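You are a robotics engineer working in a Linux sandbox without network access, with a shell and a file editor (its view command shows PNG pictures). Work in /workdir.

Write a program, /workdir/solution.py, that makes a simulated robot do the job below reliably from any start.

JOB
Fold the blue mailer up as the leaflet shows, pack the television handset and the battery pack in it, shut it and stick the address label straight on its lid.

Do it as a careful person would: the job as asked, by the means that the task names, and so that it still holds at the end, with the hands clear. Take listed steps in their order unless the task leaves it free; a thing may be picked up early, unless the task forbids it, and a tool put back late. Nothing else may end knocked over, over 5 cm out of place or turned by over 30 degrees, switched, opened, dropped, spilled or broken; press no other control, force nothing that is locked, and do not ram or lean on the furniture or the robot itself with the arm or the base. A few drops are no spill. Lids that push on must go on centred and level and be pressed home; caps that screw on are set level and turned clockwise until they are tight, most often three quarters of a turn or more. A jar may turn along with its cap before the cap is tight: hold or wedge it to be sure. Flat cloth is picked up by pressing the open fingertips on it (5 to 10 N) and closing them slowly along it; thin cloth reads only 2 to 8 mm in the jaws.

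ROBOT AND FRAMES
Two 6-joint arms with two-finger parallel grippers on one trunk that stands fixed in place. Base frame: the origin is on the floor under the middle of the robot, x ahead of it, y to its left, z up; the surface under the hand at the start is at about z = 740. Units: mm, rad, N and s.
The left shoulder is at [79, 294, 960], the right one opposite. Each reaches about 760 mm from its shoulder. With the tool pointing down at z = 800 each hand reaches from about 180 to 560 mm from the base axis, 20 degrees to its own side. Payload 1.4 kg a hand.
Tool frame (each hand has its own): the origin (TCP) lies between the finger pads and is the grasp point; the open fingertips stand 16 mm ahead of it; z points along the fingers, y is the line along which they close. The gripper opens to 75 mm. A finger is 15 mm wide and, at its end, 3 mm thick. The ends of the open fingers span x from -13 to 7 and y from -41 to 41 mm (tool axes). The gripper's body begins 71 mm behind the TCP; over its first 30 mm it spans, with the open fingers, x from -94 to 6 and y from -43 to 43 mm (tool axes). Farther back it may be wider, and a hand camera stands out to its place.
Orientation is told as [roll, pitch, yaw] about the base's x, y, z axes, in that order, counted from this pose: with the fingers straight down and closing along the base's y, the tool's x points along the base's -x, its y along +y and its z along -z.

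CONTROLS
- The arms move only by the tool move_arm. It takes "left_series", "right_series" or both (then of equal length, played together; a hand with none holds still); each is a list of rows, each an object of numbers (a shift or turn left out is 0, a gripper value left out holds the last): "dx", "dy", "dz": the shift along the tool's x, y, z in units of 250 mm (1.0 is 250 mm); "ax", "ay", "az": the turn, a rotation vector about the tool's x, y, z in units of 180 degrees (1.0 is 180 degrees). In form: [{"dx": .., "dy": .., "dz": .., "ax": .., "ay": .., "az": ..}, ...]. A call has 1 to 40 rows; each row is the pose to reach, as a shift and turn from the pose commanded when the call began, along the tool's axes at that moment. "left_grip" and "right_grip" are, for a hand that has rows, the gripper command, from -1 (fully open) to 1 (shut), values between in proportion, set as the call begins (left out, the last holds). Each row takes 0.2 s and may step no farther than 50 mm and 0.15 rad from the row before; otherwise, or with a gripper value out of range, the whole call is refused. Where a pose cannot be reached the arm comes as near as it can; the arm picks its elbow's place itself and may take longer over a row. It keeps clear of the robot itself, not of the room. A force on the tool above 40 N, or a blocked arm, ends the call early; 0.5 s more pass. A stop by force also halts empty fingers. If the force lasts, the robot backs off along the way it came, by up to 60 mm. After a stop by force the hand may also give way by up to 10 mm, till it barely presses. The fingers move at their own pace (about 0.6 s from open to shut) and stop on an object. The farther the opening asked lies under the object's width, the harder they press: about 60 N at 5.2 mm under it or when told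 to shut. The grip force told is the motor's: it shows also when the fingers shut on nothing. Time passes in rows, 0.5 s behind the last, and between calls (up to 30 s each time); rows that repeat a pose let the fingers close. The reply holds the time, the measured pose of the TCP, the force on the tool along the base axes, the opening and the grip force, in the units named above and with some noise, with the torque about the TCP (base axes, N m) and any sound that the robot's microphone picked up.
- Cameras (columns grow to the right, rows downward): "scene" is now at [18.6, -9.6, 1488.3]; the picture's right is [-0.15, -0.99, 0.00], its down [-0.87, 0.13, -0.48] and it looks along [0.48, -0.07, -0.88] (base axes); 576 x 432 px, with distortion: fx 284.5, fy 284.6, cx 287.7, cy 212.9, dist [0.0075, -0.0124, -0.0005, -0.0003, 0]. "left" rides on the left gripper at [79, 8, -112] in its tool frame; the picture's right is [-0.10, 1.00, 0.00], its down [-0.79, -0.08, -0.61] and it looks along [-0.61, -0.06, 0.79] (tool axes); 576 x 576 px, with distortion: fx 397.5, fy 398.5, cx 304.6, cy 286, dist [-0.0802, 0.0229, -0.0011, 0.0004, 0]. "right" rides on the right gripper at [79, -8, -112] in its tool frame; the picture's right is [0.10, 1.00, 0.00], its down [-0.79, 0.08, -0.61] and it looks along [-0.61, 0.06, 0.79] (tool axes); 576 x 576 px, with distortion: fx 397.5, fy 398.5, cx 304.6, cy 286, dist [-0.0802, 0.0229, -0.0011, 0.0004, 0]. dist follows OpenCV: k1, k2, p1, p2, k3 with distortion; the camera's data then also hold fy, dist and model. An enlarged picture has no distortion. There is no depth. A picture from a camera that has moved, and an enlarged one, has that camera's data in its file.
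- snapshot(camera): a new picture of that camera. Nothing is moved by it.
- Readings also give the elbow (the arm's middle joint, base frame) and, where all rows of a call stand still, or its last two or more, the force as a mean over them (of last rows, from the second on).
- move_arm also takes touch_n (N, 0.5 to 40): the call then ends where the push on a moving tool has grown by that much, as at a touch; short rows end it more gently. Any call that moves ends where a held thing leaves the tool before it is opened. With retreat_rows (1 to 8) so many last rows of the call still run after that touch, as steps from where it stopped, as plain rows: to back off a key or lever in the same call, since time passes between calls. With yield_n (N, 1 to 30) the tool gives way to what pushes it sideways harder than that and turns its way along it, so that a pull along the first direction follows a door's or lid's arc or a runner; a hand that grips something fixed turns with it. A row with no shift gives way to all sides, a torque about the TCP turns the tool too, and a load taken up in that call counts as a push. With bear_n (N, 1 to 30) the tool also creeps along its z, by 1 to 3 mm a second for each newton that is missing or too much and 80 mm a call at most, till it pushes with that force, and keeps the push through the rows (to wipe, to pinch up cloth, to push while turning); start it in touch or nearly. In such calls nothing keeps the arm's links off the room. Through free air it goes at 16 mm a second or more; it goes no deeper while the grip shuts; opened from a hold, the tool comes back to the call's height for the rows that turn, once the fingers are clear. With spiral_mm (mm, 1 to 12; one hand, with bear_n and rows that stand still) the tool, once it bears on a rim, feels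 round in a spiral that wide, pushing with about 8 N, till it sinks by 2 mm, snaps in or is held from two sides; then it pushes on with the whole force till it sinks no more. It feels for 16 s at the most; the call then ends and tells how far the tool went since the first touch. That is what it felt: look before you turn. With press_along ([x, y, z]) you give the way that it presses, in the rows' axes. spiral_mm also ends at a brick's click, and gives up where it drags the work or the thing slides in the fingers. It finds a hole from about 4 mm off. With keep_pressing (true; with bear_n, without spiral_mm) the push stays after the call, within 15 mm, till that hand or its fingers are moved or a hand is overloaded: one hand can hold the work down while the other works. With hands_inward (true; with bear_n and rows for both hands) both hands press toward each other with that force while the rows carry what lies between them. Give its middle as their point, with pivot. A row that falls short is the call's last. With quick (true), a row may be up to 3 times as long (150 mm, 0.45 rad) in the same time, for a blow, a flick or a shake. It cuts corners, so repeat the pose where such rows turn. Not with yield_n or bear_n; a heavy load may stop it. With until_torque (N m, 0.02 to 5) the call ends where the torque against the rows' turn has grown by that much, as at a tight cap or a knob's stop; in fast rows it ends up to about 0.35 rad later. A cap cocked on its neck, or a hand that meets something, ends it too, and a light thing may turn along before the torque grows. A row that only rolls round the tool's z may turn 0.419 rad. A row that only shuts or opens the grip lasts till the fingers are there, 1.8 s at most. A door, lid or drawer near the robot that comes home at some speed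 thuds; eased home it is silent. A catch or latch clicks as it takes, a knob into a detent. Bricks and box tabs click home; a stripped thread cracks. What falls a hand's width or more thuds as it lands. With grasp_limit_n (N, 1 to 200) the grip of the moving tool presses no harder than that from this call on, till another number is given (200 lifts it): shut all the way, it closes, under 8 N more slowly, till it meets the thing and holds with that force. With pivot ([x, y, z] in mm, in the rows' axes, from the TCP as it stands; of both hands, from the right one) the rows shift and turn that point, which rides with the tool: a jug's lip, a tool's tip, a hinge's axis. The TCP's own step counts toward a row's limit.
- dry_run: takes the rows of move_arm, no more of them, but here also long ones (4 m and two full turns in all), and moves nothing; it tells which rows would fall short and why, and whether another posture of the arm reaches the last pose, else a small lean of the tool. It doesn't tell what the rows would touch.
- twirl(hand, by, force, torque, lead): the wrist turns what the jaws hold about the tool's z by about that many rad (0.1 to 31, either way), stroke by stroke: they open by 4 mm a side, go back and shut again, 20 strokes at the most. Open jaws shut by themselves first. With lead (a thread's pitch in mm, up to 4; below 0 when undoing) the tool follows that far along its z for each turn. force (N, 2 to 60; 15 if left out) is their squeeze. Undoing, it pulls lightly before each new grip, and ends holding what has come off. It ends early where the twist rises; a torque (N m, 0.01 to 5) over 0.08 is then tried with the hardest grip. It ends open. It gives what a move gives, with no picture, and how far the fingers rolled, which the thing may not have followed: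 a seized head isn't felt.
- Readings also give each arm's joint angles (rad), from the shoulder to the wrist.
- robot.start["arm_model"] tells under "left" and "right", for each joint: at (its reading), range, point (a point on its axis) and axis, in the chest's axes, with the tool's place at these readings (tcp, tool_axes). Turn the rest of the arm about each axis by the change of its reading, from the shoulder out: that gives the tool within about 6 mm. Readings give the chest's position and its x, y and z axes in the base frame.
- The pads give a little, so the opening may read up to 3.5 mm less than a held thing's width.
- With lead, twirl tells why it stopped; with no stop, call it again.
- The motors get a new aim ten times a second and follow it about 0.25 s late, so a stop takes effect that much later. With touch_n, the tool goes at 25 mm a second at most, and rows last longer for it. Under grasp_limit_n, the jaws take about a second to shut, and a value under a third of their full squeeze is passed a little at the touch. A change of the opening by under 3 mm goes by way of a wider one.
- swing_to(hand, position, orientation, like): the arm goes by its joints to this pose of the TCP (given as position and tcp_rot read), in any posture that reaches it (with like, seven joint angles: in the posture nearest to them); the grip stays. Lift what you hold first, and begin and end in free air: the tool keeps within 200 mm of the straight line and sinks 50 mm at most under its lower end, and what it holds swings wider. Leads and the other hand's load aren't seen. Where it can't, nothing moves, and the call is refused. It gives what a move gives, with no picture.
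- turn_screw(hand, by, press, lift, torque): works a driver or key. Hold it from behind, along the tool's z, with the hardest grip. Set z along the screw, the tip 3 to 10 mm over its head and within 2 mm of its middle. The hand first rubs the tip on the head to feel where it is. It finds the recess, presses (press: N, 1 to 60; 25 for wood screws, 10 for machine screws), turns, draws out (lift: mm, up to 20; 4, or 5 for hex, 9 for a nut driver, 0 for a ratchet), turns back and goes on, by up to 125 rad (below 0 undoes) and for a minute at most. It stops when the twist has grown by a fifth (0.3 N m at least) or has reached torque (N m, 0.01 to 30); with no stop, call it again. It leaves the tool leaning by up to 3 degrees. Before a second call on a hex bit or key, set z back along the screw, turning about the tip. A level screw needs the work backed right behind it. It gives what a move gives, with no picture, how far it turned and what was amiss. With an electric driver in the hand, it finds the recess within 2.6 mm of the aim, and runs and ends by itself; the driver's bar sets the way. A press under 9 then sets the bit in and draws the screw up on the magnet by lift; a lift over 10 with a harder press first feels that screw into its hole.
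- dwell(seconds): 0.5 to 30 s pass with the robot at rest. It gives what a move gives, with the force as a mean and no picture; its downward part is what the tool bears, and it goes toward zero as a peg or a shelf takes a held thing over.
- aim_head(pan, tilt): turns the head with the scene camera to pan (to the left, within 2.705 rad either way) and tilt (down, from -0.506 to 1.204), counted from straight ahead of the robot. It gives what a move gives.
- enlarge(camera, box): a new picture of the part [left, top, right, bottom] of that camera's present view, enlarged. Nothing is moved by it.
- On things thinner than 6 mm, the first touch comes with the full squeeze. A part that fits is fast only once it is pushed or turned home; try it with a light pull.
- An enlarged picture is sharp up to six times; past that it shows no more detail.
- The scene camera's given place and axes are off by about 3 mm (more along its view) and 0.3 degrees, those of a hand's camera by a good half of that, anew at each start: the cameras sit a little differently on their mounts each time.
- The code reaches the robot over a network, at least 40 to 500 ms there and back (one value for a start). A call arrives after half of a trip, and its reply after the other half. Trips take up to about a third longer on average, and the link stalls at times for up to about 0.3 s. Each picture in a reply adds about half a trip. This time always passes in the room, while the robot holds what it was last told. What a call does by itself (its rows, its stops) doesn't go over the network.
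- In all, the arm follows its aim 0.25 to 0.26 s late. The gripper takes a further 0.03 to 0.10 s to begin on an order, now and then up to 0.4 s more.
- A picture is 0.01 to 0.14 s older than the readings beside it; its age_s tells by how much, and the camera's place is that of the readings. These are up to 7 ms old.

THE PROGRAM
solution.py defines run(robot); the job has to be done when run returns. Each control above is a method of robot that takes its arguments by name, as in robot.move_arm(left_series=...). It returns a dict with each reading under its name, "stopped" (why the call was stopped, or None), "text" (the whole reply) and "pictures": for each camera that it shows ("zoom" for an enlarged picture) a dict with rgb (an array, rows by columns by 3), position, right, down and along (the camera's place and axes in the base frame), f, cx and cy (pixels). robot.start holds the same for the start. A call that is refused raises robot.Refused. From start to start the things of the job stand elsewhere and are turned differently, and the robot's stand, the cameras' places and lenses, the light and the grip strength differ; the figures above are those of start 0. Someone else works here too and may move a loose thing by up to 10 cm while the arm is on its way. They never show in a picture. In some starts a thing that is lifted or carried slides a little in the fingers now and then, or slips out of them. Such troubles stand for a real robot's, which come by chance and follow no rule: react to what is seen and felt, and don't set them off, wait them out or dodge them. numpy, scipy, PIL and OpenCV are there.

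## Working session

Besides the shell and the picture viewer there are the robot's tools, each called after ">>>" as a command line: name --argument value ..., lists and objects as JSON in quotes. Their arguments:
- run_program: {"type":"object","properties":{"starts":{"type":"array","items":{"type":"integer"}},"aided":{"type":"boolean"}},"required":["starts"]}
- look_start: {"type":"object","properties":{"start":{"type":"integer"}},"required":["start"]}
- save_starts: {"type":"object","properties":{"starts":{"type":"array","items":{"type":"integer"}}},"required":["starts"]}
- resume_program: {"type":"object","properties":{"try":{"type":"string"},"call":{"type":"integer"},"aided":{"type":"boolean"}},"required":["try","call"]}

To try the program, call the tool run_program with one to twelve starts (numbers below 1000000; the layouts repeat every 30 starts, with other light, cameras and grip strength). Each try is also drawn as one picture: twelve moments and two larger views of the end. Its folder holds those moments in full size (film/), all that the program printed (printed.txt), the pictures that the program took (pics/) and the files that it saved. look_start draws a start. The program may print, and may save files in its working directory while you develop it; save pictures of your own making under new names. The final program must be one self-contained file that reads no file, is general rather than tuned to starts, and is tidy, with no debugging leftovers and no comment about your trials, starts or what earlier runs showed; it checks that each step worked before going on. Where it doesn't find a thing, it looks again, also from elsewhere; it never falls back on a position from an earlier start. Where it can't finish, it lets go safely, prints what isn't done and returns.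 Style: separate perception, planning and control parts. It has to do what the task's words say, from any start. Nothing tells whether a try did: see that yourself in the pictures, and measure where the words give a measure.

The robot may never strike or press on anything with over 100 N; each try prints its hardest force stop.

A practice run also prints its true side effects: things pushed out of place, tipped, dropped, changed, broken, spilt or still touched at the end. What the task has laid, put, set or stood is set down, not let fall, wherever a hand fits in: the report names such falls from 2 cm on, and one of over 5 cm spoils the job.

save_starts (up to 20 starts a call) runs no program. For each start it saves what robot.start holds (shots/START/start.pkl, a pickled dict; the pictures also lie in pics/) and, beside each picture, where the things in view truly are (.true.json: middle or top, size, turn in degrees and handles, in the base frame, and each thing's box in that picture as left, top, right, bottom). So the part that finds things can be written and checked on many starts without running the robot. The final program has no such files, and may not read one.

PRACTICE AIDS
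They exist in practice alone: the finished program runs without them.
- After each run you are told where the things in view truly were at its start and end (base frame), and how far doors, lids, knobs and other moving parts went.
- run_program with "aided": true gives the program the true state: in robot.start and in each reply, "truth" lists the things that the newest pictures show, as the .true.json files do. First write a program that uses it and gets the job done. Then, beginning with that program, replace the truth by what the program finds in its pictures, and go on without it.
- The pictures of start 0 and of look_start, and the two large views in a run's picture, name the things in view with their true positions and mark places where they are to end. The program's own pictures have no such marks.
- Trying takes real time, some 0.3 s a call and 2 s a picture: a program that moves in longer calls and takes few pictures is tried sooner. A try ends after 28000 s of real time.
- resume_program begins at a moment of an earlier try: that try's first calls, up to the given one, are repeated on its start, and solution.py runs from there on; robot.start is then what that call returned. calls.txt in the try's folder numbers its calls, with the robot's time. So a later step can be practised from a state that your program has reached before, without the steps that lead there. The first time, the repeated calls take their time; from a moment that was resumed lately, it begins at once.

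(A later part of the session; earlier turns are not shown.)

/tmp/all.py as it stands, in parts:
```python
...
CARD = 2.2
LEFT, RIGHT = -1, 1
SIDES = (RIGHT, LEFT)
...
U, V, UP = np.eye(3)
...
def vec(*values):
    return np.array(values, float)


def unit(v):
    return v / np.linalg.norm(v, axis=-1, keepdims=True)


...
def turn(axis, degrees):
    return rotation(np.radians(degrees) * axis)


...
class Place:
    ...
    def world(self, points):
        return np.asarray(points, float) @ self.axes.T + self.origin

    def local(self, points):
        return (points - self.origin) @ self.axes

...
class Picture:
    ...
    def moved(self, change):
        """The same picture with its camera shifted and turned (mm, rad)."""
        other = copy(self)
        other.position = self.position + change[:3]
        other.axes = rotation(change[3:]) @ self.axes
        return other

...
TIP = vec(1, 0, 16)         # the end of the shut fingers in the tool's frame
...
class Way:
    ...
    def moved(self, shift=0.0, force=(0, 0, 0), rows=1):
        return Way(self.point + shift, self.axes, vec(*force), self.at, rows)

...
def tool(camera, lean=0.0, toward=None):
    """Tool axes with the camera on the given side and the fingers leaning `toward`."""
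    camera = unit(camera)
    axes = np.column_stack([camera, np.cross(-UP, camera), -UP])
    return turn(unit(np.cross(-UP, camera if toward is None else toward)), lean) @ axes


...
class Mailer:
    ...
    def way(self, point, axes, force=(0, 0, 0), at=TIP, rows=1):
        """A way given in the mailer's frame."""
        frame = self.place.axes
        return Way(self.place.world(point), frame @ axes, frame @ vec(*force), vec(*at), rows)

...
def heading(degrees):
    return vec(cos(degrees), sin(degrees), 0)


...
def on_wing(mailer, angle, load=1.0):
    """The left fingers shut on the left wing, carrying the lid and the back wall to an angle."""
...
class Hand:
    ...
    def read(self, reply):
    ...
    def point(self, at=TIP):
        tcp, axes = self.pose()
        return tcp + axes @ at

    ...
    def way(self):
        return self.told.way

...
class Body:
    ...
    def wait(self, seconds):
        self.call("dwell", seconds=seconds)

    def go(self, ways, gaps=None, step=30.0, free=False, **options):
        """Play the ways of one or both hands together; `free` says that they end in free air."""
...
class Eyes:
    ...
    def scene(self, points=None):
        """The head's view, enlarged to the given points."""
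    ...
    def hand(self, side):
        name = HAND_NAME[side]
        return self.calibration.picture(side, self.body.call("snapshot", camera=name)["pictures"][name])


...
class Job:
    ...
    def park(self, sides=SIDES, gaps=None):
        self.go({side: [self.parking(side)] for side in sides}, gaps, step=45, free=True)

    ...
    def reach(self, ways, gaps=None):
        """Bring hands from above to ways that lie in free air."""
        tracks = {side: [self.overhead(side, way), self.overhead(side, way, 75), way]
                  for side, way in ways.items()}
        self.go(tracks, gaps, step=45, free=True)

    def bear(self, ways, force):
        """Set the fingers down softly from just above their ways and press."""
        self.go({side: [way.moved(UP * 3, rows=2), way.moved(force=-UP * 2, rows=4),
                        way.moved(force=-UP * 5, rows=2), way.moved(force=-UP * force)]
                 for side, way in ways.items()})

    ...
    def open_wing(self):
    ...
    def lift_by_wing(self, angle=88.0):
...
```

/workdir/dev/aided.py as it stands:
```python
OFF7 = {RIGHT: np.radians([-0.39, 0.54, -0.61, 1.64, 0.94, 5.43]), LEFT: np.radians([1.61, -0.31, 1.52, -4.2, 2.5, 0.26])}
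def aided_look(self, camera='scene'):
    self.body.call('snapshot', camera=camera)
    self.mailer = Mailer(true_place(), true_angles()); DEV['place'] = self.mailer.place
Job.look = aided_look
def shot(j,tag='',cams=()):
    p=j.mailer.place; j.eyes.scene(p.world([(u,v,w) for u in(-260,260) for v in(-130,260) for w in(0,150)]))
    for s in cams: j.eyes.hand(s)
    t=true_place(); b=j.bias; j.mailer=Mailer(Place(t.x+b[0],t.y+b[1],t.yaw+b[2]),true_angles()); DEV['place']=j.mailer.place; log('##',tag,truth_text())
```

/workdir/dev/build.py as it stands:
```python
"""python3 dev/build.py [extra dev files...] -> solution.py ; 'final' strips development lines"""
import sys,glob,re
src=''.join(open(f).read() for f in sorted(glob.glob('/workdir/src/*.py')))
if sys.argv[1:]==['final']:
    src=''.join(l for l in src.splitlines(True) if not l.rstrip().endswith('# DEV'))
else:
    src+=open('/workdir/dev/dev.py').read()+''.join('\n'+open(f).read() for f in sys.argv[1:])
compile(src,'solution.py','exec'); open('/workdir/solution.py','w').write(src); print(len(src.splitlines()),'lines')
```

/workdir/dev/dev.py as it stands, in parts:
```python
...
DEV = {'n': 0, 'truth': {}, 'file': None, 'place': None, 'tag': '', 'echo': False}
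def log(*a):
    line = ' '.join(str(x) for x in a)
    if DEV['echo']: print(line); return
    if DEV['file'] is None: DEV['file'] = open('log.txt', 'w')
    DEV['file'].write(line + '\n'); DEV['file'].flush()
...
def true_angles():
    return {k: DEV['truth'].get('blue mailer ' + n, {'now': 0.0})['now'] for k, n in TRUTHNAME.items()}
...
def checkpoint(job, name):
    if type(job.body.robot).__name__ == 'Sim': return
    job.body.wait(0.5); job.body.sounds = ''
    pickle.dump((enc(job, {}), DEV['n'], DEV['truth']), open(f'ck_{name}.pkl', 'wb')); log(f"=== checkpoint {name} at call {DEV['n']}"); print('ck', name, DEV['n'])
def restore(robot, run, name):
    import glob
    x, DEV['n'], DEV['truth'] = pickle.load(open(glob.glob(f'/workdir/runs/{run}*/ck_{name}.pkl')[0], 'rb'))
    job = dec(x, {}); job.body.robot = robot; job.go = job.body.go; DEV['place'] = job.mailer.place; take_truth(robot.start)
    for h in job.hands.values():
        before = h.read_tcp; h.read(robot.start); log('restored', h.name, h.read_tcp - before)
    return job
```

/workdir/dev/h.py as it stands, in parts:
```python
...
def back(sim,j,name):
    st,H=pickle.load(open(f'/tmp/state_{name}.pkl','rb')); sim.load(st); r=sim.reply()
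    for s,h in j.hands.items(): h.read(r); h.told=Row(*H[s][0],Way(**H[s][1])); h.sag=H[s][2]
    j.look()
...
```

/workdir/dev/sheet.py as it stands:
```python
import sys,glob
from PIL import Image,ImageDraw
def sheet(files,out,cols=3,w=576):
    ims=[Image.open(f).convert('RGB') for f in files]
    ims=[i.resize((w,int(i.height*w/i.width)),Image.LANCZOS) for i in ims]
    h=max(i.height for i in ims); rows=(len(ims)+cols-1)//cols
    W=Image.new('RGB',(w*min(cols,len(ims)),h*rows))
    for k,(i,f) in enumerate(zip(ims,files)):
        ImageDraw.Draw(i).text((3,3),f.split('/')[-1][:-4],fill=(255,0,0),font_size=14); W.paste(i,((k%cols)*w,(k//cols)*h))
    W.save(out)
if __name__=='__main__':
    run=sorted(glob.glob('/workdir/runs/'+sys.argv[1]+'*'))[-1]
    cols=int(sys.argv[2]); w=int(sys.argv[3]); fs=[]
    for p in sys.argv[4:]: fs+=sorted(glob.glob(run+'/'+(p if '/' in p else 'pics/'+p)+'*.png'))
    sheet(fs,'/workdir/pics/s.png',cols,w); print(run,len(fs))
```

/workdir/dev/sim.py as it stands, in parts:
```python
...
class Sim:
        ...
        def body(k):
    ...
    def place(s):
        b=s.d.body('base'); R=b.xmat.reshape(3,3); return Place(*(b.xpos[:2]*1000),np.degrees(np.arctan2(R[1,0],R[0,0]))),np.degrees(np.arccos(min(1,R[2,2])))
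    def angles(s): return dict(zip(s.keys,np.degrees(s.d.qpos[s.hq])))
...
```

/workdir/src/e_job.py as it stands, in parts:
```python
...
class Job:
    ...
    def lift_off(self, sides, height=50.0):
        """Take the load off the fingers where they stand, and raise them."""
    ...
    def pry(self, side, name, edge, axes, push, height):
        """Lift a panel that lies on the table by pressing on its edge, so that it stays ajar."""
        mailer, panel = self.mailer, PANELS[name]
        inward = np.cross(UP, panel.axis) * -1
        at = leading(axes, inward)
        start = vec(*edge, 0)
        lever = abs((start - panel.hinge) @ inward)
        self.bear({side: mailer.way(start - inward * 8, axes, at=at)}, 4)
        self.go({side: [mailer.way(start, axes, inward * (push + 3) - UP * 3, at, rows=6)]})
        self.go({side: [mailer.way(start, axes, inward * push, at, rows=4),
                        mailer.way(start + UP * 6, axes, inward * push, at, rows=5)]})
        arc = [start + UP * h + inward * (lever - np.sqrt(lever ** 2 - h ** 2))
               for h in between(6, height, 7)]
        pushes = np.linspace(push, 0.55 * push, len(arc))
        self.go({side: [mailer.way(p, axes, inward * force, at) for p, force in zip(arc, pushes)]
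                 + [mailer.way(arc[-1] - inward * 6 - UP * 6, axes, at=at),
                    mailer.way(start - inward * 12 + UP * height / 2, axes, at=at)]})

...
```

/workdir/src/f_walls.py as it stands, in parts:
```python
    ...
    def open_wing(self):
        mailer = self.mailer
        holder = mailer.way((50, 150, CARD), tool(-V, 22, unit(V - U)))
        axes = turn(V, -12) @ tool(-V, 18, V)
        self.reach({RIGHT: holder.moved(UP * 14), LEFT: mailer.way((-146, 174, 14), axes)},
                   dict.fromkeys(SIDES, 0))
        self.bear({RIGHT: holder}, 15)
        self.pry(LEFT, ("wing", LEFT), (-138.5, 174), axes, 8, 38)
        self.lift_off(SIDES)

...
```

```bash
cd /workdir && cat > dev/r2.py <<'E'
@guarded
def run(robot):
    j=restore(robot,'025','flat')
    for k in range(3):
        j.open_wing(); shot(j,'wing')
        if j.mailer.angles['wing',LEFT]>8: break
    checkpoint(j,'wing')
    def hook():
        j.eyes.hand(LEFT); j.eyes.hand(RIGHT); j.eyes.scene(j.mailer.place.world([(u,v,w) for u in(-260,260) for v in(-130,260) for w in(0,150)])); checkpoint(j,'up')
    DEV['hook']=hook; ck=checkpoint
    j.lift_by_wing(); j.park(); shot(j,'lift')
    checkpoint(j,'half')
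E
python3 dev/build.py dev/aided.py dev/r2.py
```

```text
1297 lines
```

>>> resume_program --try "025_start15" --call 46 --aided true

```text
start 15: the program ran to its end; ended at 170 s after 42 calls; force stops 0; side effects: none; picture: runs/026_start15/film.png
truly, at the start (base frame, mm): blue mailer middle [424.0, -19.0, 741.0], turned -68.0 degrees; television handset middle [454.0, 353.0, 749.0], turned 38.0 degrees; blue mailer inside top [428.0, -17.0, 743.0], turned -68.0 degrees; battery pack middle [337.0, 358.0, 748.0], turned -22.0 degrees; address label middle [425.0, -375.0, 815.0], turned -100.0 degrees; blue mailer left inner wall middle [349.0, 163.0, 741.0], turned to 0.0 degrees (shut 90.0, open 0.0); blue mailer left wall top middle [362.0, 132.0, 741.0], turned to 0.0 degrees (shut 90.0, open 0.0); blue mailer left outer wall middle [375.0, 101.0, 741.0], turned to -0.0 degrees (shut 90.0, open 0.0); blue mailer left back ear middle [455.0, 123.0, 741.0], turned to 0.0 degrees (shut 90.0, open 0.0); blue mailer left front ear middle [302.0, 59.0, 741.0], turned to -0.0 degrees (shut 90.0, open 0.0); blue mailer front wall middle [346.0, -51.0, 741.0], turned to 0.0 degrees (shut 90.0, open 0.0); blue mailer left lid wing middle [537.0, 147.0, 741.0], turned to 0.0 degrees (shut 90.0, open 0.0); blue mailer right front ear middle [392.0, -160.0, 741.0], turned to -0.0 degrees (shut 90.0, open 0.0); blue mailer back wall middle [502.0, 14.0, 741.0], turned to -0.0 degrees (shut 90.0, open 0.0); blue mailer right outer wall middle [473.0, -138.0, 741.0], turned to -0.0 degrees (shut 90.0, open 0.0); blue mailer right wall top middle [486.0, -169.0, 741.0], turned to 0.0 degrees (shut 90.0, open 0.0)
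truly, at the end (base frame, mm): blue mailer middle [301.0, 7.0, 742.0], turned -89.0 degrees; television handset middle [454.0, 353.0, 749.0], turned 38.0 degrees; blue mailer inside top [305.0, 7.0, 743.0], turned -89.0 degrees; battery pack middle [337.0, 358.0, 748.0], turned -22.0 degrees; address label middle [425.0, -375.0, 815.0], turned -100.0 degrees; blue mailer left inner wall middle [297.0, 203.0, 742.0], turned to -0.0 degrees (shut 90.0, open 0.0); blue mailer right inner wall middle [306.0, -189.0, 742.0], turned to 0.0 degrees (shut 90.0, open 0.0); blue mailer left wall top middle [297.0, 170.0, 742.0], turned to 0.5 degrees (shut 90.0, open 0.0); blue mailer right wall top middle [305.0, -155.0, 742.0], turned to 0.4 degrees (shut 90.0, open 0.0); label feeder middle [465.0, -382.0, 777.0], turned -100.0 degrees; blue mailer left outer wall middle [298.0, 136.0, 742.0], turned to 0.1 degrees (shut 90.0, open 0.0); blue mailer left front ear middle [215.0, 124.0, 742.0], turned to 0.2 degrees (shut 90.0, open 0.0); blue mailer right outer wall middle [305.0, -122.0, 742.0], turned to 0.0 degrees (shut 90.0, open 0.0); blue mailer right front ear middle [221.0, -113.0, 742.0], turned to 0.1 degrees (shut 90.0, open 0.0); blue mailer left back ear middle [382.0, 128.0, 742.0], turned to 0.2 degrees (shut 90.0, open 0.0); blue mailer right back ear middle [387.0, -109.0, 742.0], turned to 0.2 degrees (shut 90.0, open 0.0)
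truly, parts that move: blue mailer left inner wall turns from 90 (shut) to 0 (open) degrees: 0 at the start, 0 to 0 on the way, -0 at the end; blue mailer left wall top turns from 90 (shut) to 0 (open) degrees: 0 at the start, 0 to 0.5 on the way, 0.5 at the end; blue mailer left outer wall turns from 90 (shut) to 0 (open) degrees: -0 at the start, -0.1 to 0.1 on the way, 0.1 at the end; blue mailer left back ear turns from 90 (shut) to 0 (open) degrees: 0 at the start, 0 to 0.2 on the way, 0.2 at the end; blue mailer left front ear turns from 90 (shut) to 0 (open) degrees: -0 at the start, -0 to 0.2 on the way, 0.2 at the end; blue mailer front wall turns from 90 (shut) to 0 (open) degrees: 0 at the start, 0 to 0.2 on the way, 0.2 at the end; blue mailer left lid wing turns from 90 (shut) to 0 (open) degrees: 0 at the start, 0 to 5 on the way, 0 at the end; blue mailer right front ear turns from 90 (shut) to 0 (open) degrees: -0 at the start, -0 to 0.1 on the way, 0.1 at the end
ck wing 71
ck up 81
ck half 88
```

```bash
cd /workdir && cat runs/026*/log.txt | cut -c1-200 | head -40; python3 dev/sheet.py 026 3 450 '*zoom'; ls runs/026*/pics | grep png
```

```text
restored right [-0.7  0.3 -0.2]
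restored left [-1.2 -0.5 -0.2]
[47] reach<open_wing t=83 |r[ 49 147  15] F[-2  4  1] g0 |l[-145  172   13] F[0 1 2] g0 box(301,7,-88,t0)
[48] bear<open_wing t=86 |r[ 52 145   3] F[ 1 -3 20] g0 box(301,7,-88,t0)
[49] bear<pry t=88 |l[-152  173   -1] F[-1 -3  7] g0 box(301,7,-88,t0)
[50] pry<open_wing t=90 |l[-137  173    0] F[-14  -4   5] g0 box(301,7,-88,t0)
[51] pry<open_wing t=93 |l[-137  174    5] F[-9  0 -2] g0 box(301,7,-88,t0) Lw=4
[52] pry<open_wing t=96 |l[-153  177   19] F[0 1 1] g0 box(301,7,-88,t0)
[53] lift_off<open_wing t=98 |r[ 51 147  55] F[ 0  0 -1] g0 |l[-152  181   71] F[ 0  0 -2] g0 box(301,7,-88,t0)
[54] scene<shot box(301,7,-88,t0)
## wing box(301,7,-88,t0) 
[55] reach<open_wing t=100 |r[ 50 150  15] F[0 1 2] g0 |l[-146  174   14] F[1 1 2] g0 box(301,7,-88,t0)
[56] bear<open_wing t=103 |r[ 52 147   3] F[ 2 -2 18] g0 box(301,7,-88,t0)
[57] bear<pry t=106 |l[-153  173   -1] F[ 0 -3  7] g0 box(301,7,-88,t0)
[58] pry<open_wing t=108 |l[-134  171    1] F[-13  -5   4] g0 box(301,7,-88,t0)
[59] pry<open_wing t=110 |l[-134  172    5] F[-7 -1 -2] g0 box(301,7,-88,t0) Lw=4
[60] pry<open_wing t=113 |l[-154  176   18] F[1 2 1] g0 box(301,7,-88,t0)
[61] lift_off<open_wing t=115 |r[ 51 150  55] F[ 0 -1 -2] g0 |l[-153  179   71] F[ 0 -1 -2] g0 box(301,7,-88,t0)
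[62] scene<shot box(301,7,-88,t0)
## wing box(301,7,-88,t0) 
[63] reach<open_wing t=117 |r[ 50 151  16] F[1 1 1] g0 |l[-147  173   14] F[0 0 2] g0 box(301,7,-88,t0)
[64] bear<open_wing t=120 |r[ 53 147   3] F[ 2 -2 19] g0 box(301,7,-88,t0)
[65] bear<pry t=123 |l[-151  174   -1] F[-1 -2  6] g0 box(301,7,-88,t0)
[66] pry<open_wing t=125 |l[-133  173    1] F[-12  -5   4] g0 box(301,7,-89,t0)
[67] pry<open_wing t=128 |l[-133  174    6] F[-8 -1 -2] g0 box(301,7,-89,t0) Lw=5
[68] pry<open_wing t=130 |l[-153  177   19] F[0 0 1] g0 box(301,7,-89,t0)
[69] lift_off<open_wing t=132 |r[ 52 150  56] F[0 0 0] g0 |l[-153  180   70] F[ 0  0 -2] g0 box(301,7,-89,t0)
[70] scene<shot box(301,7,-89,t0)
## wing box(301,7,-89,t0) 
[71] checkpoint<run t=134 box(301,7,-89,t0)
=== checkpoint wing at call 71
[72] reach<lift_by_wing t=138 |r[  2 -18  14] F[1 0 1] g0 |l[-138  178   27] F[ 0 -5  1] g42 box(301,7,-89,t0)
[73] bear<lift_by_wing t=141 |r[  5 -19   5] F[ 1 -2 23] g0 |l[-138  178   25] F[-1 -2  2] g42 box(301,7,-89,t0)
[74] lift_by_wing<run t=144 |l[-100  176   19] F[-1 -5  1] g42 box(301,7,-89,t0)
[75] lift_by_wing<run t=145 |l[-101  177   18] F[ 0  2 -2] g0 box(301,7,-89,t0)
[76] lift_by_wing<run t=149 |l[-99  11 108] F[-1  1  2] g0 box(301,7,-89,t0)
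[77] lift_by_wing<run t=156 box(301,7,-89,t0)
[78] hand<hook box(301,7,-89,t0)
[79] hand<hook box(301,7,-89,t0)
[80] scene<hook box(301,7,-89,t0)
/workdir/runs/026_start15 5
069_zoom.png
080_zoom.png
090_zoom.png
100_left.png
101_right.png
102_zoom.png
111_zoom.png
```

```bash
cd /workdir && cat > dev/r2.py <<'E'
@guarded
def run(robot):
    j=restore(robot,'025','flat'); m=j.mailer; DEV['quiet']=('reach','bear','trial','lift_off','scene','hand')
    holder = m.way((70, 170, CARD), tool(-V, 22, unit(V - U)))
    j.reach({RIGHT: holder.moved(UP * 14), LEFT: m.way((-150,174,30),tool(-V,8,V))},dict.fromkeys(SIDES, 0)); j.bear({RIGHT: holder}, 15)
    j.eyes.hand(LEFT); j.eyes.scene(m.place.world([(u,v,w) for u in(-260,260) for v in(-130,260) for w in(0,150)]))
    def trial(tag,axes,gap,at,P):
        s=vec(-138.5,176,0); h=j.hands[LEFT]; out=tag
        def rec(k):
            nonlocal out
            p=m.place.local(h.point(at)); out+=f" |{k} u{p[0]:.1f} w{p[2]:.1f} F{(h.force@m.place.axes)[[0,2]].round()} a={true_angles()['wing',LEFT]:.1f}"
        j.go({LEFT:[m.way(s-U*10+UP*14,axes,at=at)]},{LEFT:gap},free=True)
        j.bear({LEFT:m.way(s-U*8,axes,at=at)},4); rec('down')
        j.go({LEFT:[m.way(s,axes,U*(P+3)-UP*3,at,rows=6)]}); rec('in')
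        j.go({LEFT:[m.way(s,axes,U*P,at,rows=3),m.way(s+UP*4,axes,U*P,at,rows=4)]}); rec('4')
        j.go({LEFT:[m.way(s+UP*8+U*.7,axes,U*P,at,rows=2)]}); rec('8')
        j.body.wait(1.5); rec('wait')
        j.go({LEFT:[m.way(s+UP*5-U*12,axes,at=at,rows=2)]}); rec('off')
        log(out)
    base=tool(-V,8,V)
    trial('outer0',base,0,TIP+vec(0,-3,0),4.5)
    trial('outer-6',turn(V,6)@base,0,TIP+vec(0,-3,0),4.5)
    trial('inner6',turn(V,-6)@base,75,TIP+vec(0,37.5,0),4.5)
    trial('inner14',turn(V,-14)@base,75,TIP+vec(0,37.5,0),4.5)
    trial('inner25',turn(V,-25)@base,75,TIP+vec(0,37.5,0),4.5)
    j.go({LEFT:[m.way((-160,174,30),base)]},{LEFT:0})
    b2=turn(U,8)@tool(heading(-25))
    trial('thin',b2,0,TIP+vec(7,0,0),4.5)
    trial('inner10 P8',turn(V,-10)@base,75,TIP+vec(0,37.5,0),8)
    log(np.round(base.T@U,2))
E
python3 dev/build.py dev/aided.py dev/r2.py; python3 - <<'E'
exec(open('/workdir/dev/h.py').read())
print(tool(-V,8,V).T@U, (turn(V,-6)@tool(-V,8,V))@UP)
E
```

```text
1315 lines
[ 0. -1.  0.] [ 0.1  0.1 -1. ]
```

>>> resume_program --try "025_start15" --call 46 --aided true

```text
start 15: the program ran to its end; ended at 184 s after 54 calls; force stops 0; side effects: order lid is still touched; picture: runs/027_start15/film.png
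truly, at the start (base frame, mm): blue mailer middle [424.0, -19.0, 741.0], turned -68.0 degrees; television handset middle [454.0, 353.0, 749.0], turned 38.0 degrees; blue mailer inside top [428.0, -17.0, 743.0], turned -68.0 degrees; battery pack middle [337.0, 358.0, 748.0], turned -22.0 degrees; address label middle [425.0, -375.0, 815.0], turned -100.0 degrees; blue mailer left inner wall middle [349.0, 163.0, 741.0], turned to 0.0 degrees (shut 90.0, open 0.0); blue mailer left wall top middle [362.0, 132.0, 741.0], turned to 0.0 degrees (shut 90.0, open 0.0); blue mailer left outer wall middle [375.0, 101.0, 741.0], turned to -0.0 degrees (shut 90.0, open 0.0); blue mailer left back ear middle [455.0, 123.0, 741.0], turned to 0.0 degrees (shut 90.0, open 0.0); blue mailer left front ear middle [302.0, 59.0, 741.0], turned to -0.0 degrees (shut 90.0, open 0.0); blue mailer front wall middle [346.0, -51.0, 741.0], turned to 0.0 degrees (shut 90.0, open 0.0); blue mailer left lid wing middle [537.0, 147.0, 741.0], turned to 0.0 degrees (shut 90.0, open 0.0); blue mailer right front ear middle [392.0, -160.0, 741.0], turned to -0.0 degrees (shut 90.0, open 0.0); blue mailer back wall middle [502.0, 14.0, 741.0], turned to -0.0 degrees (shut 90.0, open 0.0); blue mailer right outer wall middle [473.0, -138.0, 741.0], turned to -0.0 degrees (shut 90.0, open 0.0); blue mailer right wall top middle [486.0, -169.0, 741.0], turned to 0.0 degrees (shut 90.0, open 0.0)
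truly, at the end (base frame, mm): blue mailer middle [301.0, 7.0, 742.0], turned -88.0 degrees; television handset middle [454.0, 353.0, 749.0], turned 38.0 degrees; blue mailer inside top [305.0, 7.0, 743.0], turned -88.0 degrees; battery pack middle [337.0, 358.0, 748.0], turned -22.0 degrees; blue mailer left lid wing middle [466.0, 121.0, 742.0], turned to 0.6 degrees (shut 90.0, open 0.0); blue mailer right lid wing middle [472.0, -98.0, 742.0], turned to 0.3 degrees (shut 90.0, open 0.0); blue mailer lid middle [469.0, 12.0, 741.0], turned to 0.1 degrees (shut 90.0, open 0.0); blue mailer right back ear middle [387.0, -109.0, 742.0], turned to 0.2 degrees (shut 90.0, open 0.0); blue mailer left back ear middle [381.0, 128.0, 742.0], turned to 0.2 degrees (shut 90.0, open 0.0); blue mailer back wall middle [386.0, 9.0, 741.0], turned to -0.1 degrees (shut 90.0, open 0.0); blue mailer tuck flap middle [548.0, 14.0, 742.0], turned to 0.1 degrees (shut 90.0, open 0.0); blue mailer right outer wall middle [305.0, -122.0, 742.0], turned to 0.0 degrees (shut 90.0, open 0.0); blue mailer left outer wall middle [298.0, 136.0, 742.0], turned to -0.1 degrees (shut 90.0, open 0.0); blue mailer left wall top middle [297.0, 170.0, 742.0], turned to 0.5 degrees (shut 90.0, open 0.0); blue mailer right wall top middle [305.0, -156.0, 742.0], turned to 0.4 degrees (shut 90.0, open 0.0); blue mailer left inner wall middle [296.0, 203.0, 742.0], turned to -0.0 degrees (shut 90.0, open 0.0)
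truly, parts that move: blue mailer left inner wall turns from 90 (shut) to 0 (open) degrees: 0 at the start, 0 to 0 on the way, -0 at the end; blue mailer left wall top turns from 90 (shut) to 0 (open) degrees: 0 at the start, 0 to 0.5 on the way, 0.5 at the end; blue mailer left outer wall turns from 90 (shut) to 0 (open) degrees: -0 at the start, -0.1 to -0 on the way, -0.1 at the end; blue mailer left back ear turns from 90 (shut) to 0 (open) degrees: 0 at the start, 0 to 0.2 on the way, 0.2 at the end; blue mailer left front ear turns from 90 (shut) to 0 (open) degrees: -0 at the start, -0 to 0.2 on the way, 0.2 at the end; blue mailer front wall turns from 90 (shut) to 0 (open) degrees: 0 at the start, 0 to 0 on the way, 0 at the end; blue mailer left lid wing turns from 90 (shut) to 0 (open) degrees: 0 at the start, -0.1 to 8.4 on the way, 0.6 at the end; blue mailer right front ear turns from 90 (shut) to 0 (open) degrees: -0 at the start, -0 to 0.1 on the way, 0.1 at the end
```

```bash
cd /workdir && cat runs/027*/log.txt | cut -c1-300 | grep -v "^\[" | head -40; python3 dev/sheet.py 027 2 576 '*_left' 'film/09*'
```

```text
restored right [-0.7  0.3 -0.2]
restored left [-1.2 -0.5 -0.2]
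outer0 |down u-146.9 w-1.8 F[-1.  6.] a=0.1 |in u-134.9 w-1.0 F[-8.  3.] a=-0.1 |4 u-135.7 w1.8 F[-5. -2.] a=2.3 |8 u-135.3 w5.4 F[-4. -2.] a=6.4 |wait u-135.3 w5.7 F[-5. -2.] a=6.7 |off u-151.7 w4.3 F[ 0. -1.] a=0.9
outer-6 |down u-145.9 w-1.8 F[0. 5.] a=0.9 |in u-135.1 w-1.2 F[-10.   3.] a=0.8 |4 u-136.1 w1.2 F[-4. -2.] a=2.8 |8 u-135.5 w6.2 F[-3. -2.] a=8.2 |wait u-135.5 w6.4 F[-5. -3.] a=8.4 |off u-151.3 w2.7 F[ 3. -2.] a=0.0
inner6 |down u-146.9 w-1.4 F[-0.  6.] a=-0.0 |in u-134.6 w-1.1 F[-10.   4.] a=-0.0 |4 u-136.1 w1.9 F[-4. -3.] a=2.0 |8 u-135.8 w4.7 F[-6. -3.] a=5.1 |wait u-135.7 w4.9 F[-5. -3.] a=5.4 |off u-150.6 w5.1 F[ 3. -1.] a=1.1
inner14 |down u-146.7 w-1.1 F[-2.  6.] a=1.1 |in u-135.2 w-0.6 F[-11.   3.] a=1.0 |4 u-135.9 w2.5 F[-6. -2.] a=3.5 |8 u-135.6 w6.6 F[-6. -3.] a=7.8 |wait u-135.6 w6.8 F[-6. -3.] a=8.1 |off u-151.3 w4.6 F[ 1. -0.] a=0.7
inner25 |down u-147.3 w-0.9 F[0. 6.] a=0.7 |in u-135.3 w0.2 F[-9.  4.] a=-0.0 |4 u-136.0 w3.3 F[-5. -2.] a=2.8 |8 u-113.6 w15.1 F[ 1. -2.] a=0.7 |wait u-113.3 w15.3 F[-1. -1.] a=0.7 |off u-147.5 w6.0 F[ 0. -1.] a=0.7
thin |down u-147.1 w-2.9 F[-1.  6.] a=0.7 |in u-135.0 w-1.8 F[-8.  2.] a=0.5 |4 u-135.8 w2.1 F[-5. -2.] a=4.3 |8 u-135.6 w5.7 F[-5. -3.] a=8.1 |wait u-135.5 w5.9 F[-5. -3.] a=8.4 |off u-148.1 w4.7 F[ 1. -1.] a=0.2
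inner10 P8 |down u-146.7 w-1.3 F[-0.  5.] a=0.2 |in u-133.0 w-0.1 F[-11.   3.] a=0.1 |4 u-134.1 w1.3 F[-8. -1.] a=1.3 |8 u-134.0 w6.3 F[-9. -2.] a=7.0 |wait u-133.9 w6.5 F[-8. -2.] a=7.2 |off u-150.1 w4.6 F[ 1. -1.] a=0.6
real time 168
/workdir/runs/027_start15 2
```

```bash
cd /workdir && sed -i 's/axes = turn(V, -12) @ tool(-V, 18, V)/axes = turn(V, 4) @ tool(-V, 6, V)/; s/holder = mailer.way((50, 150, CARD), tool(-V, 22, unit(V - U)))/holder = mailer.way((70, 170, CARD), tool(-V, 22, unit(V - U)))/; s/axes, 8, 38)/axes, 7, 42)/' src/f_walls.py && cat > dev/r2.py <<'E'
@guarded
def run(robot):
    j=restore(robot,'025','flat')
    for k in range(3):
        j.open_wing(); shot(j,'wing')
        if j.mailer.angles['wing',LEFT]>8: break
    else: return
    checkpoint(j,'wing')
    def hook():
        j.eyes.hand(LEFT); j.eyes.hand(RIGHT); j.eyes.scene(j.mailer.place.world([(u,v,w) for u in(-260,260) for v in(-130,260) for w in(0,150)])); checkpoint(j,'up')
    DEV['hook']=hook
    j.lift_by_wing(); j.park(); shot(j,'lift')
    checkpoint(j,'half')
E
python3 dev/build.py dev/aided.py dev/r2.py
```

```text
1298 lines
```

>>> resume_program --try "025_start15" --call 46 --aided true

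```text
start 15: the program ran to its end; ended at 136 s after 26 calls; force stops 0; side effects: none; picture: runs/028_start15/film.png
truly, at the start (base frame, mm): blue mailer middle [424.0, -19.0, 741.0], turned -68.0 degrees; television handset middle [454.0, 353.0, 749.0], turned 38.0 degrees; blue mailer inside top [428.0, -17.0, 743.0], turned -68.0 degrees; battery pack middle [337.0, 358.0, 748.0], turned -22.0 degrees; address label middle [425.0, -375.0, 815.0], turned -100.0 degrees; blue mailer left inner wall middle [349.0, 163.0, 741.0], turned to 0.0 degrees (shut 90.0, open 0.0); blue mailer left wall top middle [362.0, 132.0, 741.0], turned to 0.0 degrees (shut 90.0, open 0.0); blue mailer left outer wall middle [375.0, 101.0, 741.0], turned to -0.0 degrees (shut 90.0, open 0.0); blue mailer left back ear middle [455.0, 123.0, 741.0], turned to 0.0 degrees (shut 90.0, open 0.0); blue mailer left front ear middle [302.0, 59.0, 741.0], turned to -0.0 degrees (shut 90.0, open 0.0); blue mailer front wall middle [346.0, -51.0, 741.0], turned to 0.0 degrees (shut 90.0, open 0.0); blue mailer left lid wing middle [537.0, 147.0, 741.0], turned to 0.0 degrees (shut 90.0, open 0.0); blue mailer right front ear middle [392.0, -160.0, 741.0], turned to -0.0 degrees (shut 90.0, open 0.0); blue mailer back wall middle [502.0, 14.0, 741.0], turned to -0.0 degrees (shut 90.0, open 0.0); blue mailer right outer wall middle [473.0, -138.0, 741.0], turned to -0.0 degrees (shut 90.0, open 0.0); blue mailer right wall top middle [486.0, -169.0, 741.0], turned to 0.0 degrees (shut 90.0, open 0.0)
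truly, at the end (base frame, mm): blue mailer middle [301.0, 6.0, 741.0], turned -89.0 degrees; television handset middle [454.0, 353.0, 749.0], turned 38.0 degrees; blue mailer inside top [305.0, 6.0, 743.0], turned -89.0 degrees; battery pack middle [337.0, 358.0, 748.0], turned -22.0 degrees; address label middle [425.0, -375.0, 815.0], turned -100.0 degrees; blue mailer left inner wall middle [297.0, 202.0, 742.0], turned to -0.0 degrees (shut 90.0, open 0.0); blue mailer right inner wall middle [305.0, -190.0, 742.0], turned to 0.0 degrees (shut 90.0, open 0.0); blue mailer left wall top middle [297.0, 169.0, 742.0], turned to 0.5 degrees (shut 90.0, open 0.0); blue mailer right wall top middle [304.0, -157.0, 742.0], turned to 0.5 degrees (shut 90.0, open 0.0); label feeder middle [465.0, -382.0, 777.0], turned -100.0 degrees; blue mailer left lid wing middle [427.0, 117.0, 828.0], turned to 21.7 degrees (shut 90.0, open 0.0); blue mailer left outer wall middle [298.0, 135.0, 742.0], turned to 0.0 degrees (shut 90.0, open 0.0); blue mailer left front ear middle [215.0, 123.0, 742.0], turned to 0.2 degrees (shut 90.0, open 0.0); blue mailer left back ear middle [373.0, 127.0, 762.0], turned to 0.2 degrees (shut 90.0, open 0.0); blue mailer right outer wall middle [303.0, -123.0, 742.0], turned to 0.1 degrees (shut 90.0, open 0.0); blue mailer right front ear middle [220.0, -114.0, 742.0], turned to 0.1 degrees (shut 90.0, open 0.0)
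truly, parts that move: blue mailer left inner wall turns from 90 (shut) to 0 (open) degrees: 0 at the start, 0 to 0 on the way, -0 at the end; blue mailer left wall top turns from 90 (shut) to 0 (open) degrees: 0 at the start, 0 to 0.5 on the way, 0.5 at the end; blue mailer left outer wall turns from 90 (shut) to 0 (open) degrees: -0 at the start, -0 to 0.1 on the way, 0 at the end; blue mailer left back ear turns from 90 (shut) to 0 (open) degrees: 0 at the start, 0 to 0.2 on the way, 0.2 at the end; blue mailer left front ear turns from 90 (shut) to 0 (open) degrees: -0 at the start, -0 to 0.2 on the way, 0.2 at the end; blue mailer front wall turns from 90 (shut) to 0 (open) degrees: 0 at the start, 0 to 0.2 on the way, 0.2 at the end; blue mailer left lid wing turns from 90 (shut) to 0 (open) degrees: 0 at the start, 0 to 46 on the way, 21.7 at the end; blue mailer right front ear turns from 90 (shut) to 0 (open) degrees: -0 at the start, -0 to 0.1 on the way, 0.1 at the end
ck wing 55
ck up 65
ck half 72
```

```bash
cd /workdir && cat runs/028*/log.txt | cut -c1-200 | head -60; python3 dev/sheet.py 028 3 450 '*'
```

```text
restored right [-0.7  0.3 -0.2]
restored left [-1.2 -0.5 -0.2]
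[47] reach<open_wing t=83 |r[ 69 167  15] F[-1  2  2] g0 |l[-145  172   13] F[0 0 2] g0 box(301,7,-88,t0)
[48] bear<open_wing t=86 |r[ 72 166   3] F[ 0  0 17] g0 box(301,7,-88,t0)
[49] bear<pry t=88 |l[-150  172   -2] F[1 1 7] g0 box(301,7,-88,t0)
[50] pry<open_wing t=90 |l[-137  173   -1] F[-13  -3   3] g0 box(301,7,-88,t0)
[51] pry<open_wing t=93 |l[-137  173    4] F[-8 -2 -1] g0 box(301,7,-88,t0) Lw=5
[52] pry<open_wing t=96 |l[-154  173   19] F[ 2  5 -1] g0 box(301,7,-88,t0) Lw=8
[53] lift_off<open_wing t=98 |r[ 70 167  54] F[ 1 -2 -2] g0 |l[-153  174   68] F[-1 -2 -1] g0 box(301,7,-88,t0) Lw=8
[54] scene<shot box(301,7,-88,t0) Lw=8
## wing box(301,7,-88,t0) Lw=8
[55] checkpoint<run t=100 box(301,7,-88,t0) Lw=8
=== checkpoint wing at call 55
[56] reach<lift_by_wing t=104 |r[  0 -15  14] F[-1 -1  1] g0 |l[-138  179   29] F[-1  2  2] g42 box(301,7,-88,t0) Lw=8
[57] bear<lift_by_wing t=107 |r[  3 -18   5] F[ 1 -1 23] g0 box(301,7,-88,t0) Lw=8
[58] lift_by_wing<run t=109 |l[-108  177   16] F[-3 -3  1] g42 box(301,7,-88,t0) Lw=15
[59] lift_by_wing<run t=111 |l[-103  178   22] F[0 5 1] g2 box(301,7,-89,t0) Lw=46
[60] lift_by_wing<run t=115 |l[-111   49  124] F[-7  4  4] g2 box(301,7,-89,t0) B=87 Lw=22
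[61] lift_by_wing<run t=122 box(301,6,-89,t0) B=87 Lw=22
[62] hand<hook box(301,6,-89,t0) B=87 Lw=22
[63] hand<hook box(301,6,-89,t0) B=87 Lw=22
[64] scene<hook box(301,6,-89,t0) B=87 Lw=22
[65] checkpoint<hook t=124 box(301,6,-89,t0) B=87 Lw=22
=== checkpoint up at call 65
[66] lift_by_wing<run t=126 |l[-109  129   98] F[-3 -4  1] g2 box(301,6,-89,t0) B=45 L=3 Lw=29
[67] lift_by_wing<run t=128 |l[-109  129   99] F[-1  0  0] g30 box(301,6,-89,t0) B=45 Lw=22
[68] lift_by_wing<run t=129 |l[-150  120  123] F[-1  2 -2] g30 box(301,6,-89,t0) B=45 Lw=22
[69] lift_off<lift_by_wing t=131 |r[  2 -14  58] F[-2  1 -2] g0 |l[-152  123  174] F[ 2 -3 -3] g30 box(301,6,-89,t0) B=45 Lw=22
[70] park<run t=135 |r[339 -73 244] F[-1 -1 -3] g0 |l[-321  -40  247] F[ 0 -1 -1] g30 box(301,6,-89,t0) B=45 Lw=22
[71] scene<shot box(301,6,-89,t0) B=45 Lw=22
## lift box(301,6,-89,t0) B=45 Lw=22
[72] checkpoint<run t=136 box(301,6,-89,t0) B=45 Lw=22
=== checkpoint half at call 72
real time 103
/workdir/runs/028_start15 5
```

View /workdir/pics/s.png

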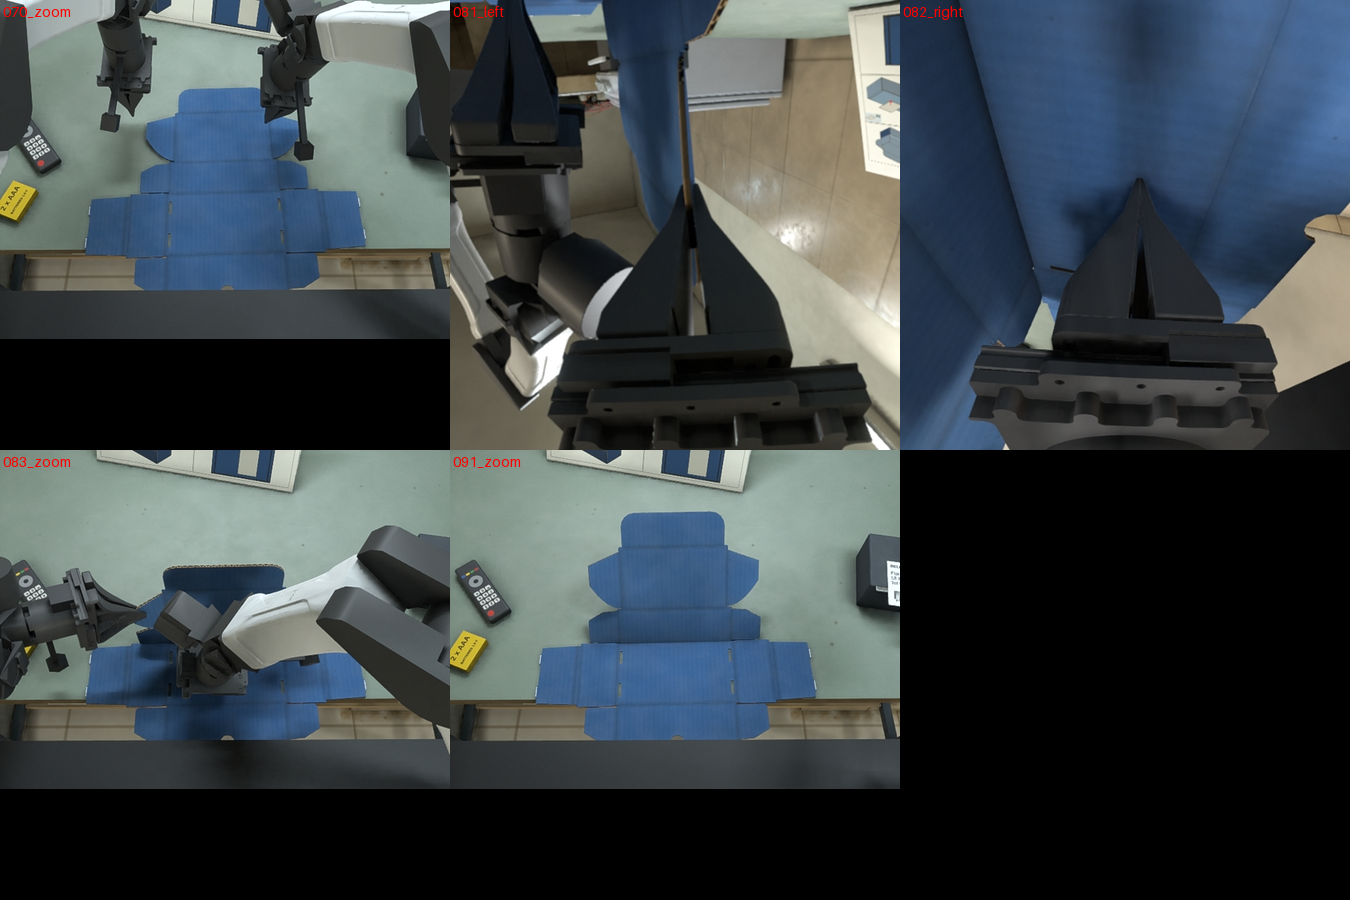

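```bash
cd /workdir && sed -i 's/pushes = np.linspace(push, 0.55 \* push, len(arc))/pushes = np.linspace(push, 0.9 * push, len(arc))/' src/e_job.py && cat > dev/r2.py <<'E'
@guarded
def run(robot):
    j=restore(robot,'028','up'); m=j.mailer
    for th,lam in ((88,-12),(88,-25),(100,-40),(112,-55)):
        DEV['lam']=lam; j.go({LEFT:[on_wing(m,th).moved(force=on_wing(m,th).force,rows=4)]}); j.eyes.hand(RIGHT); log(th,lam,j.hands[LEFT].point(j.hands[LEFT].way.at)-j.hands[LEFT].way.point)
    j.body.wait(3)
    DEV['lam']=-15; back=on_wing(m,60,0); j.go({LEFT:[back]}); j.go({},{LEFT:30}); j.go({LEFT: [back.moved(-50 * back.axes @ UP)]}); j.lift_off(SIDES); j.park(); shot(j,'end')
E
python3 dev/build.py dev/aided.py dev/r2.py
```

```text
1292 lines
```

>>> resume_program --try "028_start15" --call 19 --aided true

```text
start 15: the program ran to its end; ended at 50 s after 12 calls; force stops 0; side effects: none; picture: runs/029_start15/film.png
truly, at the start (base frame, mm): blue mailer middle [424.0, -19.0, 741.0], turned -68.0 degrees; television handset middle [454.0, 353.0, 749.0], turned 38.0 degrees; blue mailer inside top [428.0, -17.0, 743.0], turned -68.0 degrees; battery pack middle [337.0, 358.0, 748.0], turned -22.0 degrees; address label middle [425.0, -375.0, 815.0], turned -100.0 degrees; blue mailer left inner wall middle [349.0, 163.0, 741.0], turned to 0.0 degrees (shut 90.0, open 0.0); blue mailer left wall top middle [362.0, 132.0, 741.0], turned to 0.0 degrees (shut 90.0, open 0.0); blue mailer left outer wall middle [375.0, 101.0, 741.0], turned to -0.0 degrees (shut 90.0, open 0.0); blue mailer left back ear middle [455.0, 123.0, 741.0], turned to 0.0 degrees (shut 90.0, open 0.0); blue mailer left front ear middle [302.0, 59.0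, 741.0], turned to -0.0 degrees (shut 90.0, open 0.0); blue mailer front wall middle [346.0, -51.0, 741.0], turned to 0.0 degrees (shut 90.0, open 0.0); blue mailer left lid wing middle [537.0, 147.0, 741.0], turned to 0.0 degrees (shut 90.0, open 0.0); blue mailer right front ear middle [392.0, -160.0, 741.0], turned to -0.0 degrees (shut 90.0, open 0.0); blue mailer back wall middle [502.0, 14.0, 741.0], turned to -0.0 degrees (shut 90.0, open 0.0); blue mailer right outer wall middle [473.0, -138.0, 741.0], turned to -0.0 degrees (shut 90.0, open 0.0); blue mailer right wall top middle [486.0, -169.0, 741.0], turned to 0.0 degrees (shut 90.0, open 0.0)
truly, at the end (base frame, mm): blue mailer middle [315.0, 3.0, 742.0], turned -87.0 degrees; television handset middle [454.0, 353.0, 749.0], turned 38.0 degrees; blue mailer inside top [319.0, 3.0, 743.0], turned -87.0 degrees; battery pack middle [337.0, 358.0, 748.0], turned -22.0 degrees; address label middle [425.0, -375.0, 815.0], turned -100.0 degrees; blue mailer right inner wall middle [326.0, -193.0, 742.0], turned to 0.0 degrees (shut 90.0, open 0.0); label feeder middle [465.0, -382.0, 777.0], turned -100.0 degrees; blue mailer right wall top middle [324.0, -160.0, 742.0], turned to 0.4 degrees (shut 90.0, open 0.0); blue mailer right front ear middle [239.0, -120.0, 742.0], turned to 0.0 degrees (shut 90.0, open 0.0); blue mailer right outer wall middle [322.0, -126.0, 741.0], turned to -0.0 degrees (shut 90.0, open 0.0); blue mailer left inner wall middle [303.0, 199.0, 742.0], turned to -0.0 degrees (shut 90.0, open 0.0); blue mailer left wall top middle [305.0, 166.0, 742.0], turned to 0.5 degrees (shut 90.0, open 0.0); blue mailer right back ear middle [405.0, -111.0, 742.0], turned to 0.1 degrees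 (shut 90.0, open 0.0); blue mailer left outer wall middle [307.0, 132.0, 741.0], turned to -0.0 degrees (shut 90.0, open 0.0); blue mailer left back ear middle [391.0, 126.0, 742.0], turned to 0.2 degrees (shut 90.0, open 0.0); blue mailer front wall middle [231.0, -2.0, 742.0], turned to 0.2 degrees (shut 90.0, open 0.0)
truly, parts that move: blue mailer left inner wall turns from 90 (shut) to 0 (open) degrees: 0 at the start, 0 to 0 on the way, -0 at the end; blue mailer left wall top turns from 90 (shut) to 0 (open) degrees: 0 at the start, 0 to 0.5 on the way, 0.5 at the end; blue mailer left outer wall turns from 90 (shut) to 0 (open) degrees: -0 at the start, -0 to -0 on the way, -0 at the end; blue mailer left back ear turns from 90 (shut) to 0 (open) degrees: 0 at the start, 0 to 0.2 on the way, 0.2 at the end; blue mailer left front ear turns from 90 (shut) to 0 (open) degrees: -0 at the start, -0 to 0.2 on the way, 0.2 at the end; blue mailer front wall turns from 90 (shut) to 0 (open) degrees: 0 at the start, 0 to 0.2 on the way, 0.2 at the end; blue mailer left lid wing turns from 90 (shut) to 0 (open) degrees: 0 at the start, 0 to 0 on the way, 0 at the end; blue mailer right front ear turns from 90 (shut) to 0 (open) degrees: -0 at the start, -0 to -0 on the way, 0 at the end
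EXC Setback('the right hand does not reach [ 252. -332. 1035.]')
```

```bash
cd /workdir && cat runs/029*/log.txt | cut -c1-200 | head -30; tail -30 runs/028*/calls.txt | cut -c1-80 | head -12
```

```text
restored right [ -46.2 -327.8  246.6]
restored left [-90.9 194.2 137.7]
[66] run<run t=37 |r[340 -74 245] F[-1 -2 -2] g0 |l[-339  -20  246] F[ 0 -3 -2] g0 box(315,3,-87,t0) B=87 Lw=22
[67] hand<run box(315,3,-87,t0) B=87 Lw=22
88 -12 [-148.   222.4  172.7]
[68] run<run t=39 |l[-352  -21  244] F[ 1 -3 -2] g0 box(315,3,-87,t0) B=87 Lw=22
[69] hand<run box(315,3,-87,t0) B=87 Lw=22
88 -25 [-147.7  219.8  175.1]
[70] run<run t=41 |l[-335  -27  247] F[-2  2  1] g0 box(315,3,-87,t0) B=87 Lw=22
[71] hand<run box(315,3,-87,t0) B=87 Lw=22
100 -40 [-137.8  199.2  180.8]
[72] run<run t=42
      > left hand out of reach, approached as far as the arm can: row 1 (row 1: joint 4 at its end (1 is at the shoulder); short by 5.0 mm and 0.017 rad) box(315,3,-87,t0) B=87 Lw=22
[73] hand<run box(315,3,-87,t0) B=87 Lw=22
112 -55 [-125.6  199.8  184.4]
[74] run<run t=46 box(315,3,-87,t0) B=87 Lw=22
[75] run<run t=47 |l[-440   16  229] F[1 1 0] g0 box(315,3,-87,t0) B=87 Lw=22
[76] run<run t=49 |l[-440   17  229] F[ 1 -3 -1] g30 box(315,3,-87,t0) B=87 Lw=22
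[77] run<run t=50 |l[-442   23  236] F[ 1 -4 -2] g30
      > left hand out of reach, approached as far as the arm can: row 1 (row 1: joint 4 at its end (1 is at the shoulder); short by 21.0 mm and 0.035 rad) box(315,3,-87,t0) B=87 Lw=22
LIMIT right [ 251.5 -331.7  985.2] 0.0 [ -11.7  -21.1  117.5   87.2   75.9 -105.2]
LIMIT right [ 251.5 -331.7 1012.2] 0.0 [ -11.7  -20.9  108.7   91.3   75.6 -105.6]
Traceback (most recent call last):
  File "solution.py", line 1239, in run
    try: f(robot)
         ~^^^^^^^
  File "solution.py", line 1292, in run
    DEV['lam']=-15; back=on_wing(m,60,0); j.go({LEFT:[back]}); j.go({},{LEFT:30}); j.go({LEFT: [back.moved(-50 * back.axes @ UP)]}); j.lift_off(SIDES); j.park(); shot(j,'end')
                                                                                                                                     ~~~~~~~~~~^^^^^^^
  File "solution.py", line 1051, in lift_off
43 73.1 s snapshot
44 75.3 s move_arm
45 75.5 s enlarge
46 79.3 s dwell
47 82.7 s move_arm
48 85.6 s move_arm
49 88.3 s move_arm
50 90.4 s move_arm
51 93.1 s move_arm
52 95.8 s move_arm
53 98.0 s move_arm
54 98.1 s enlarge
```

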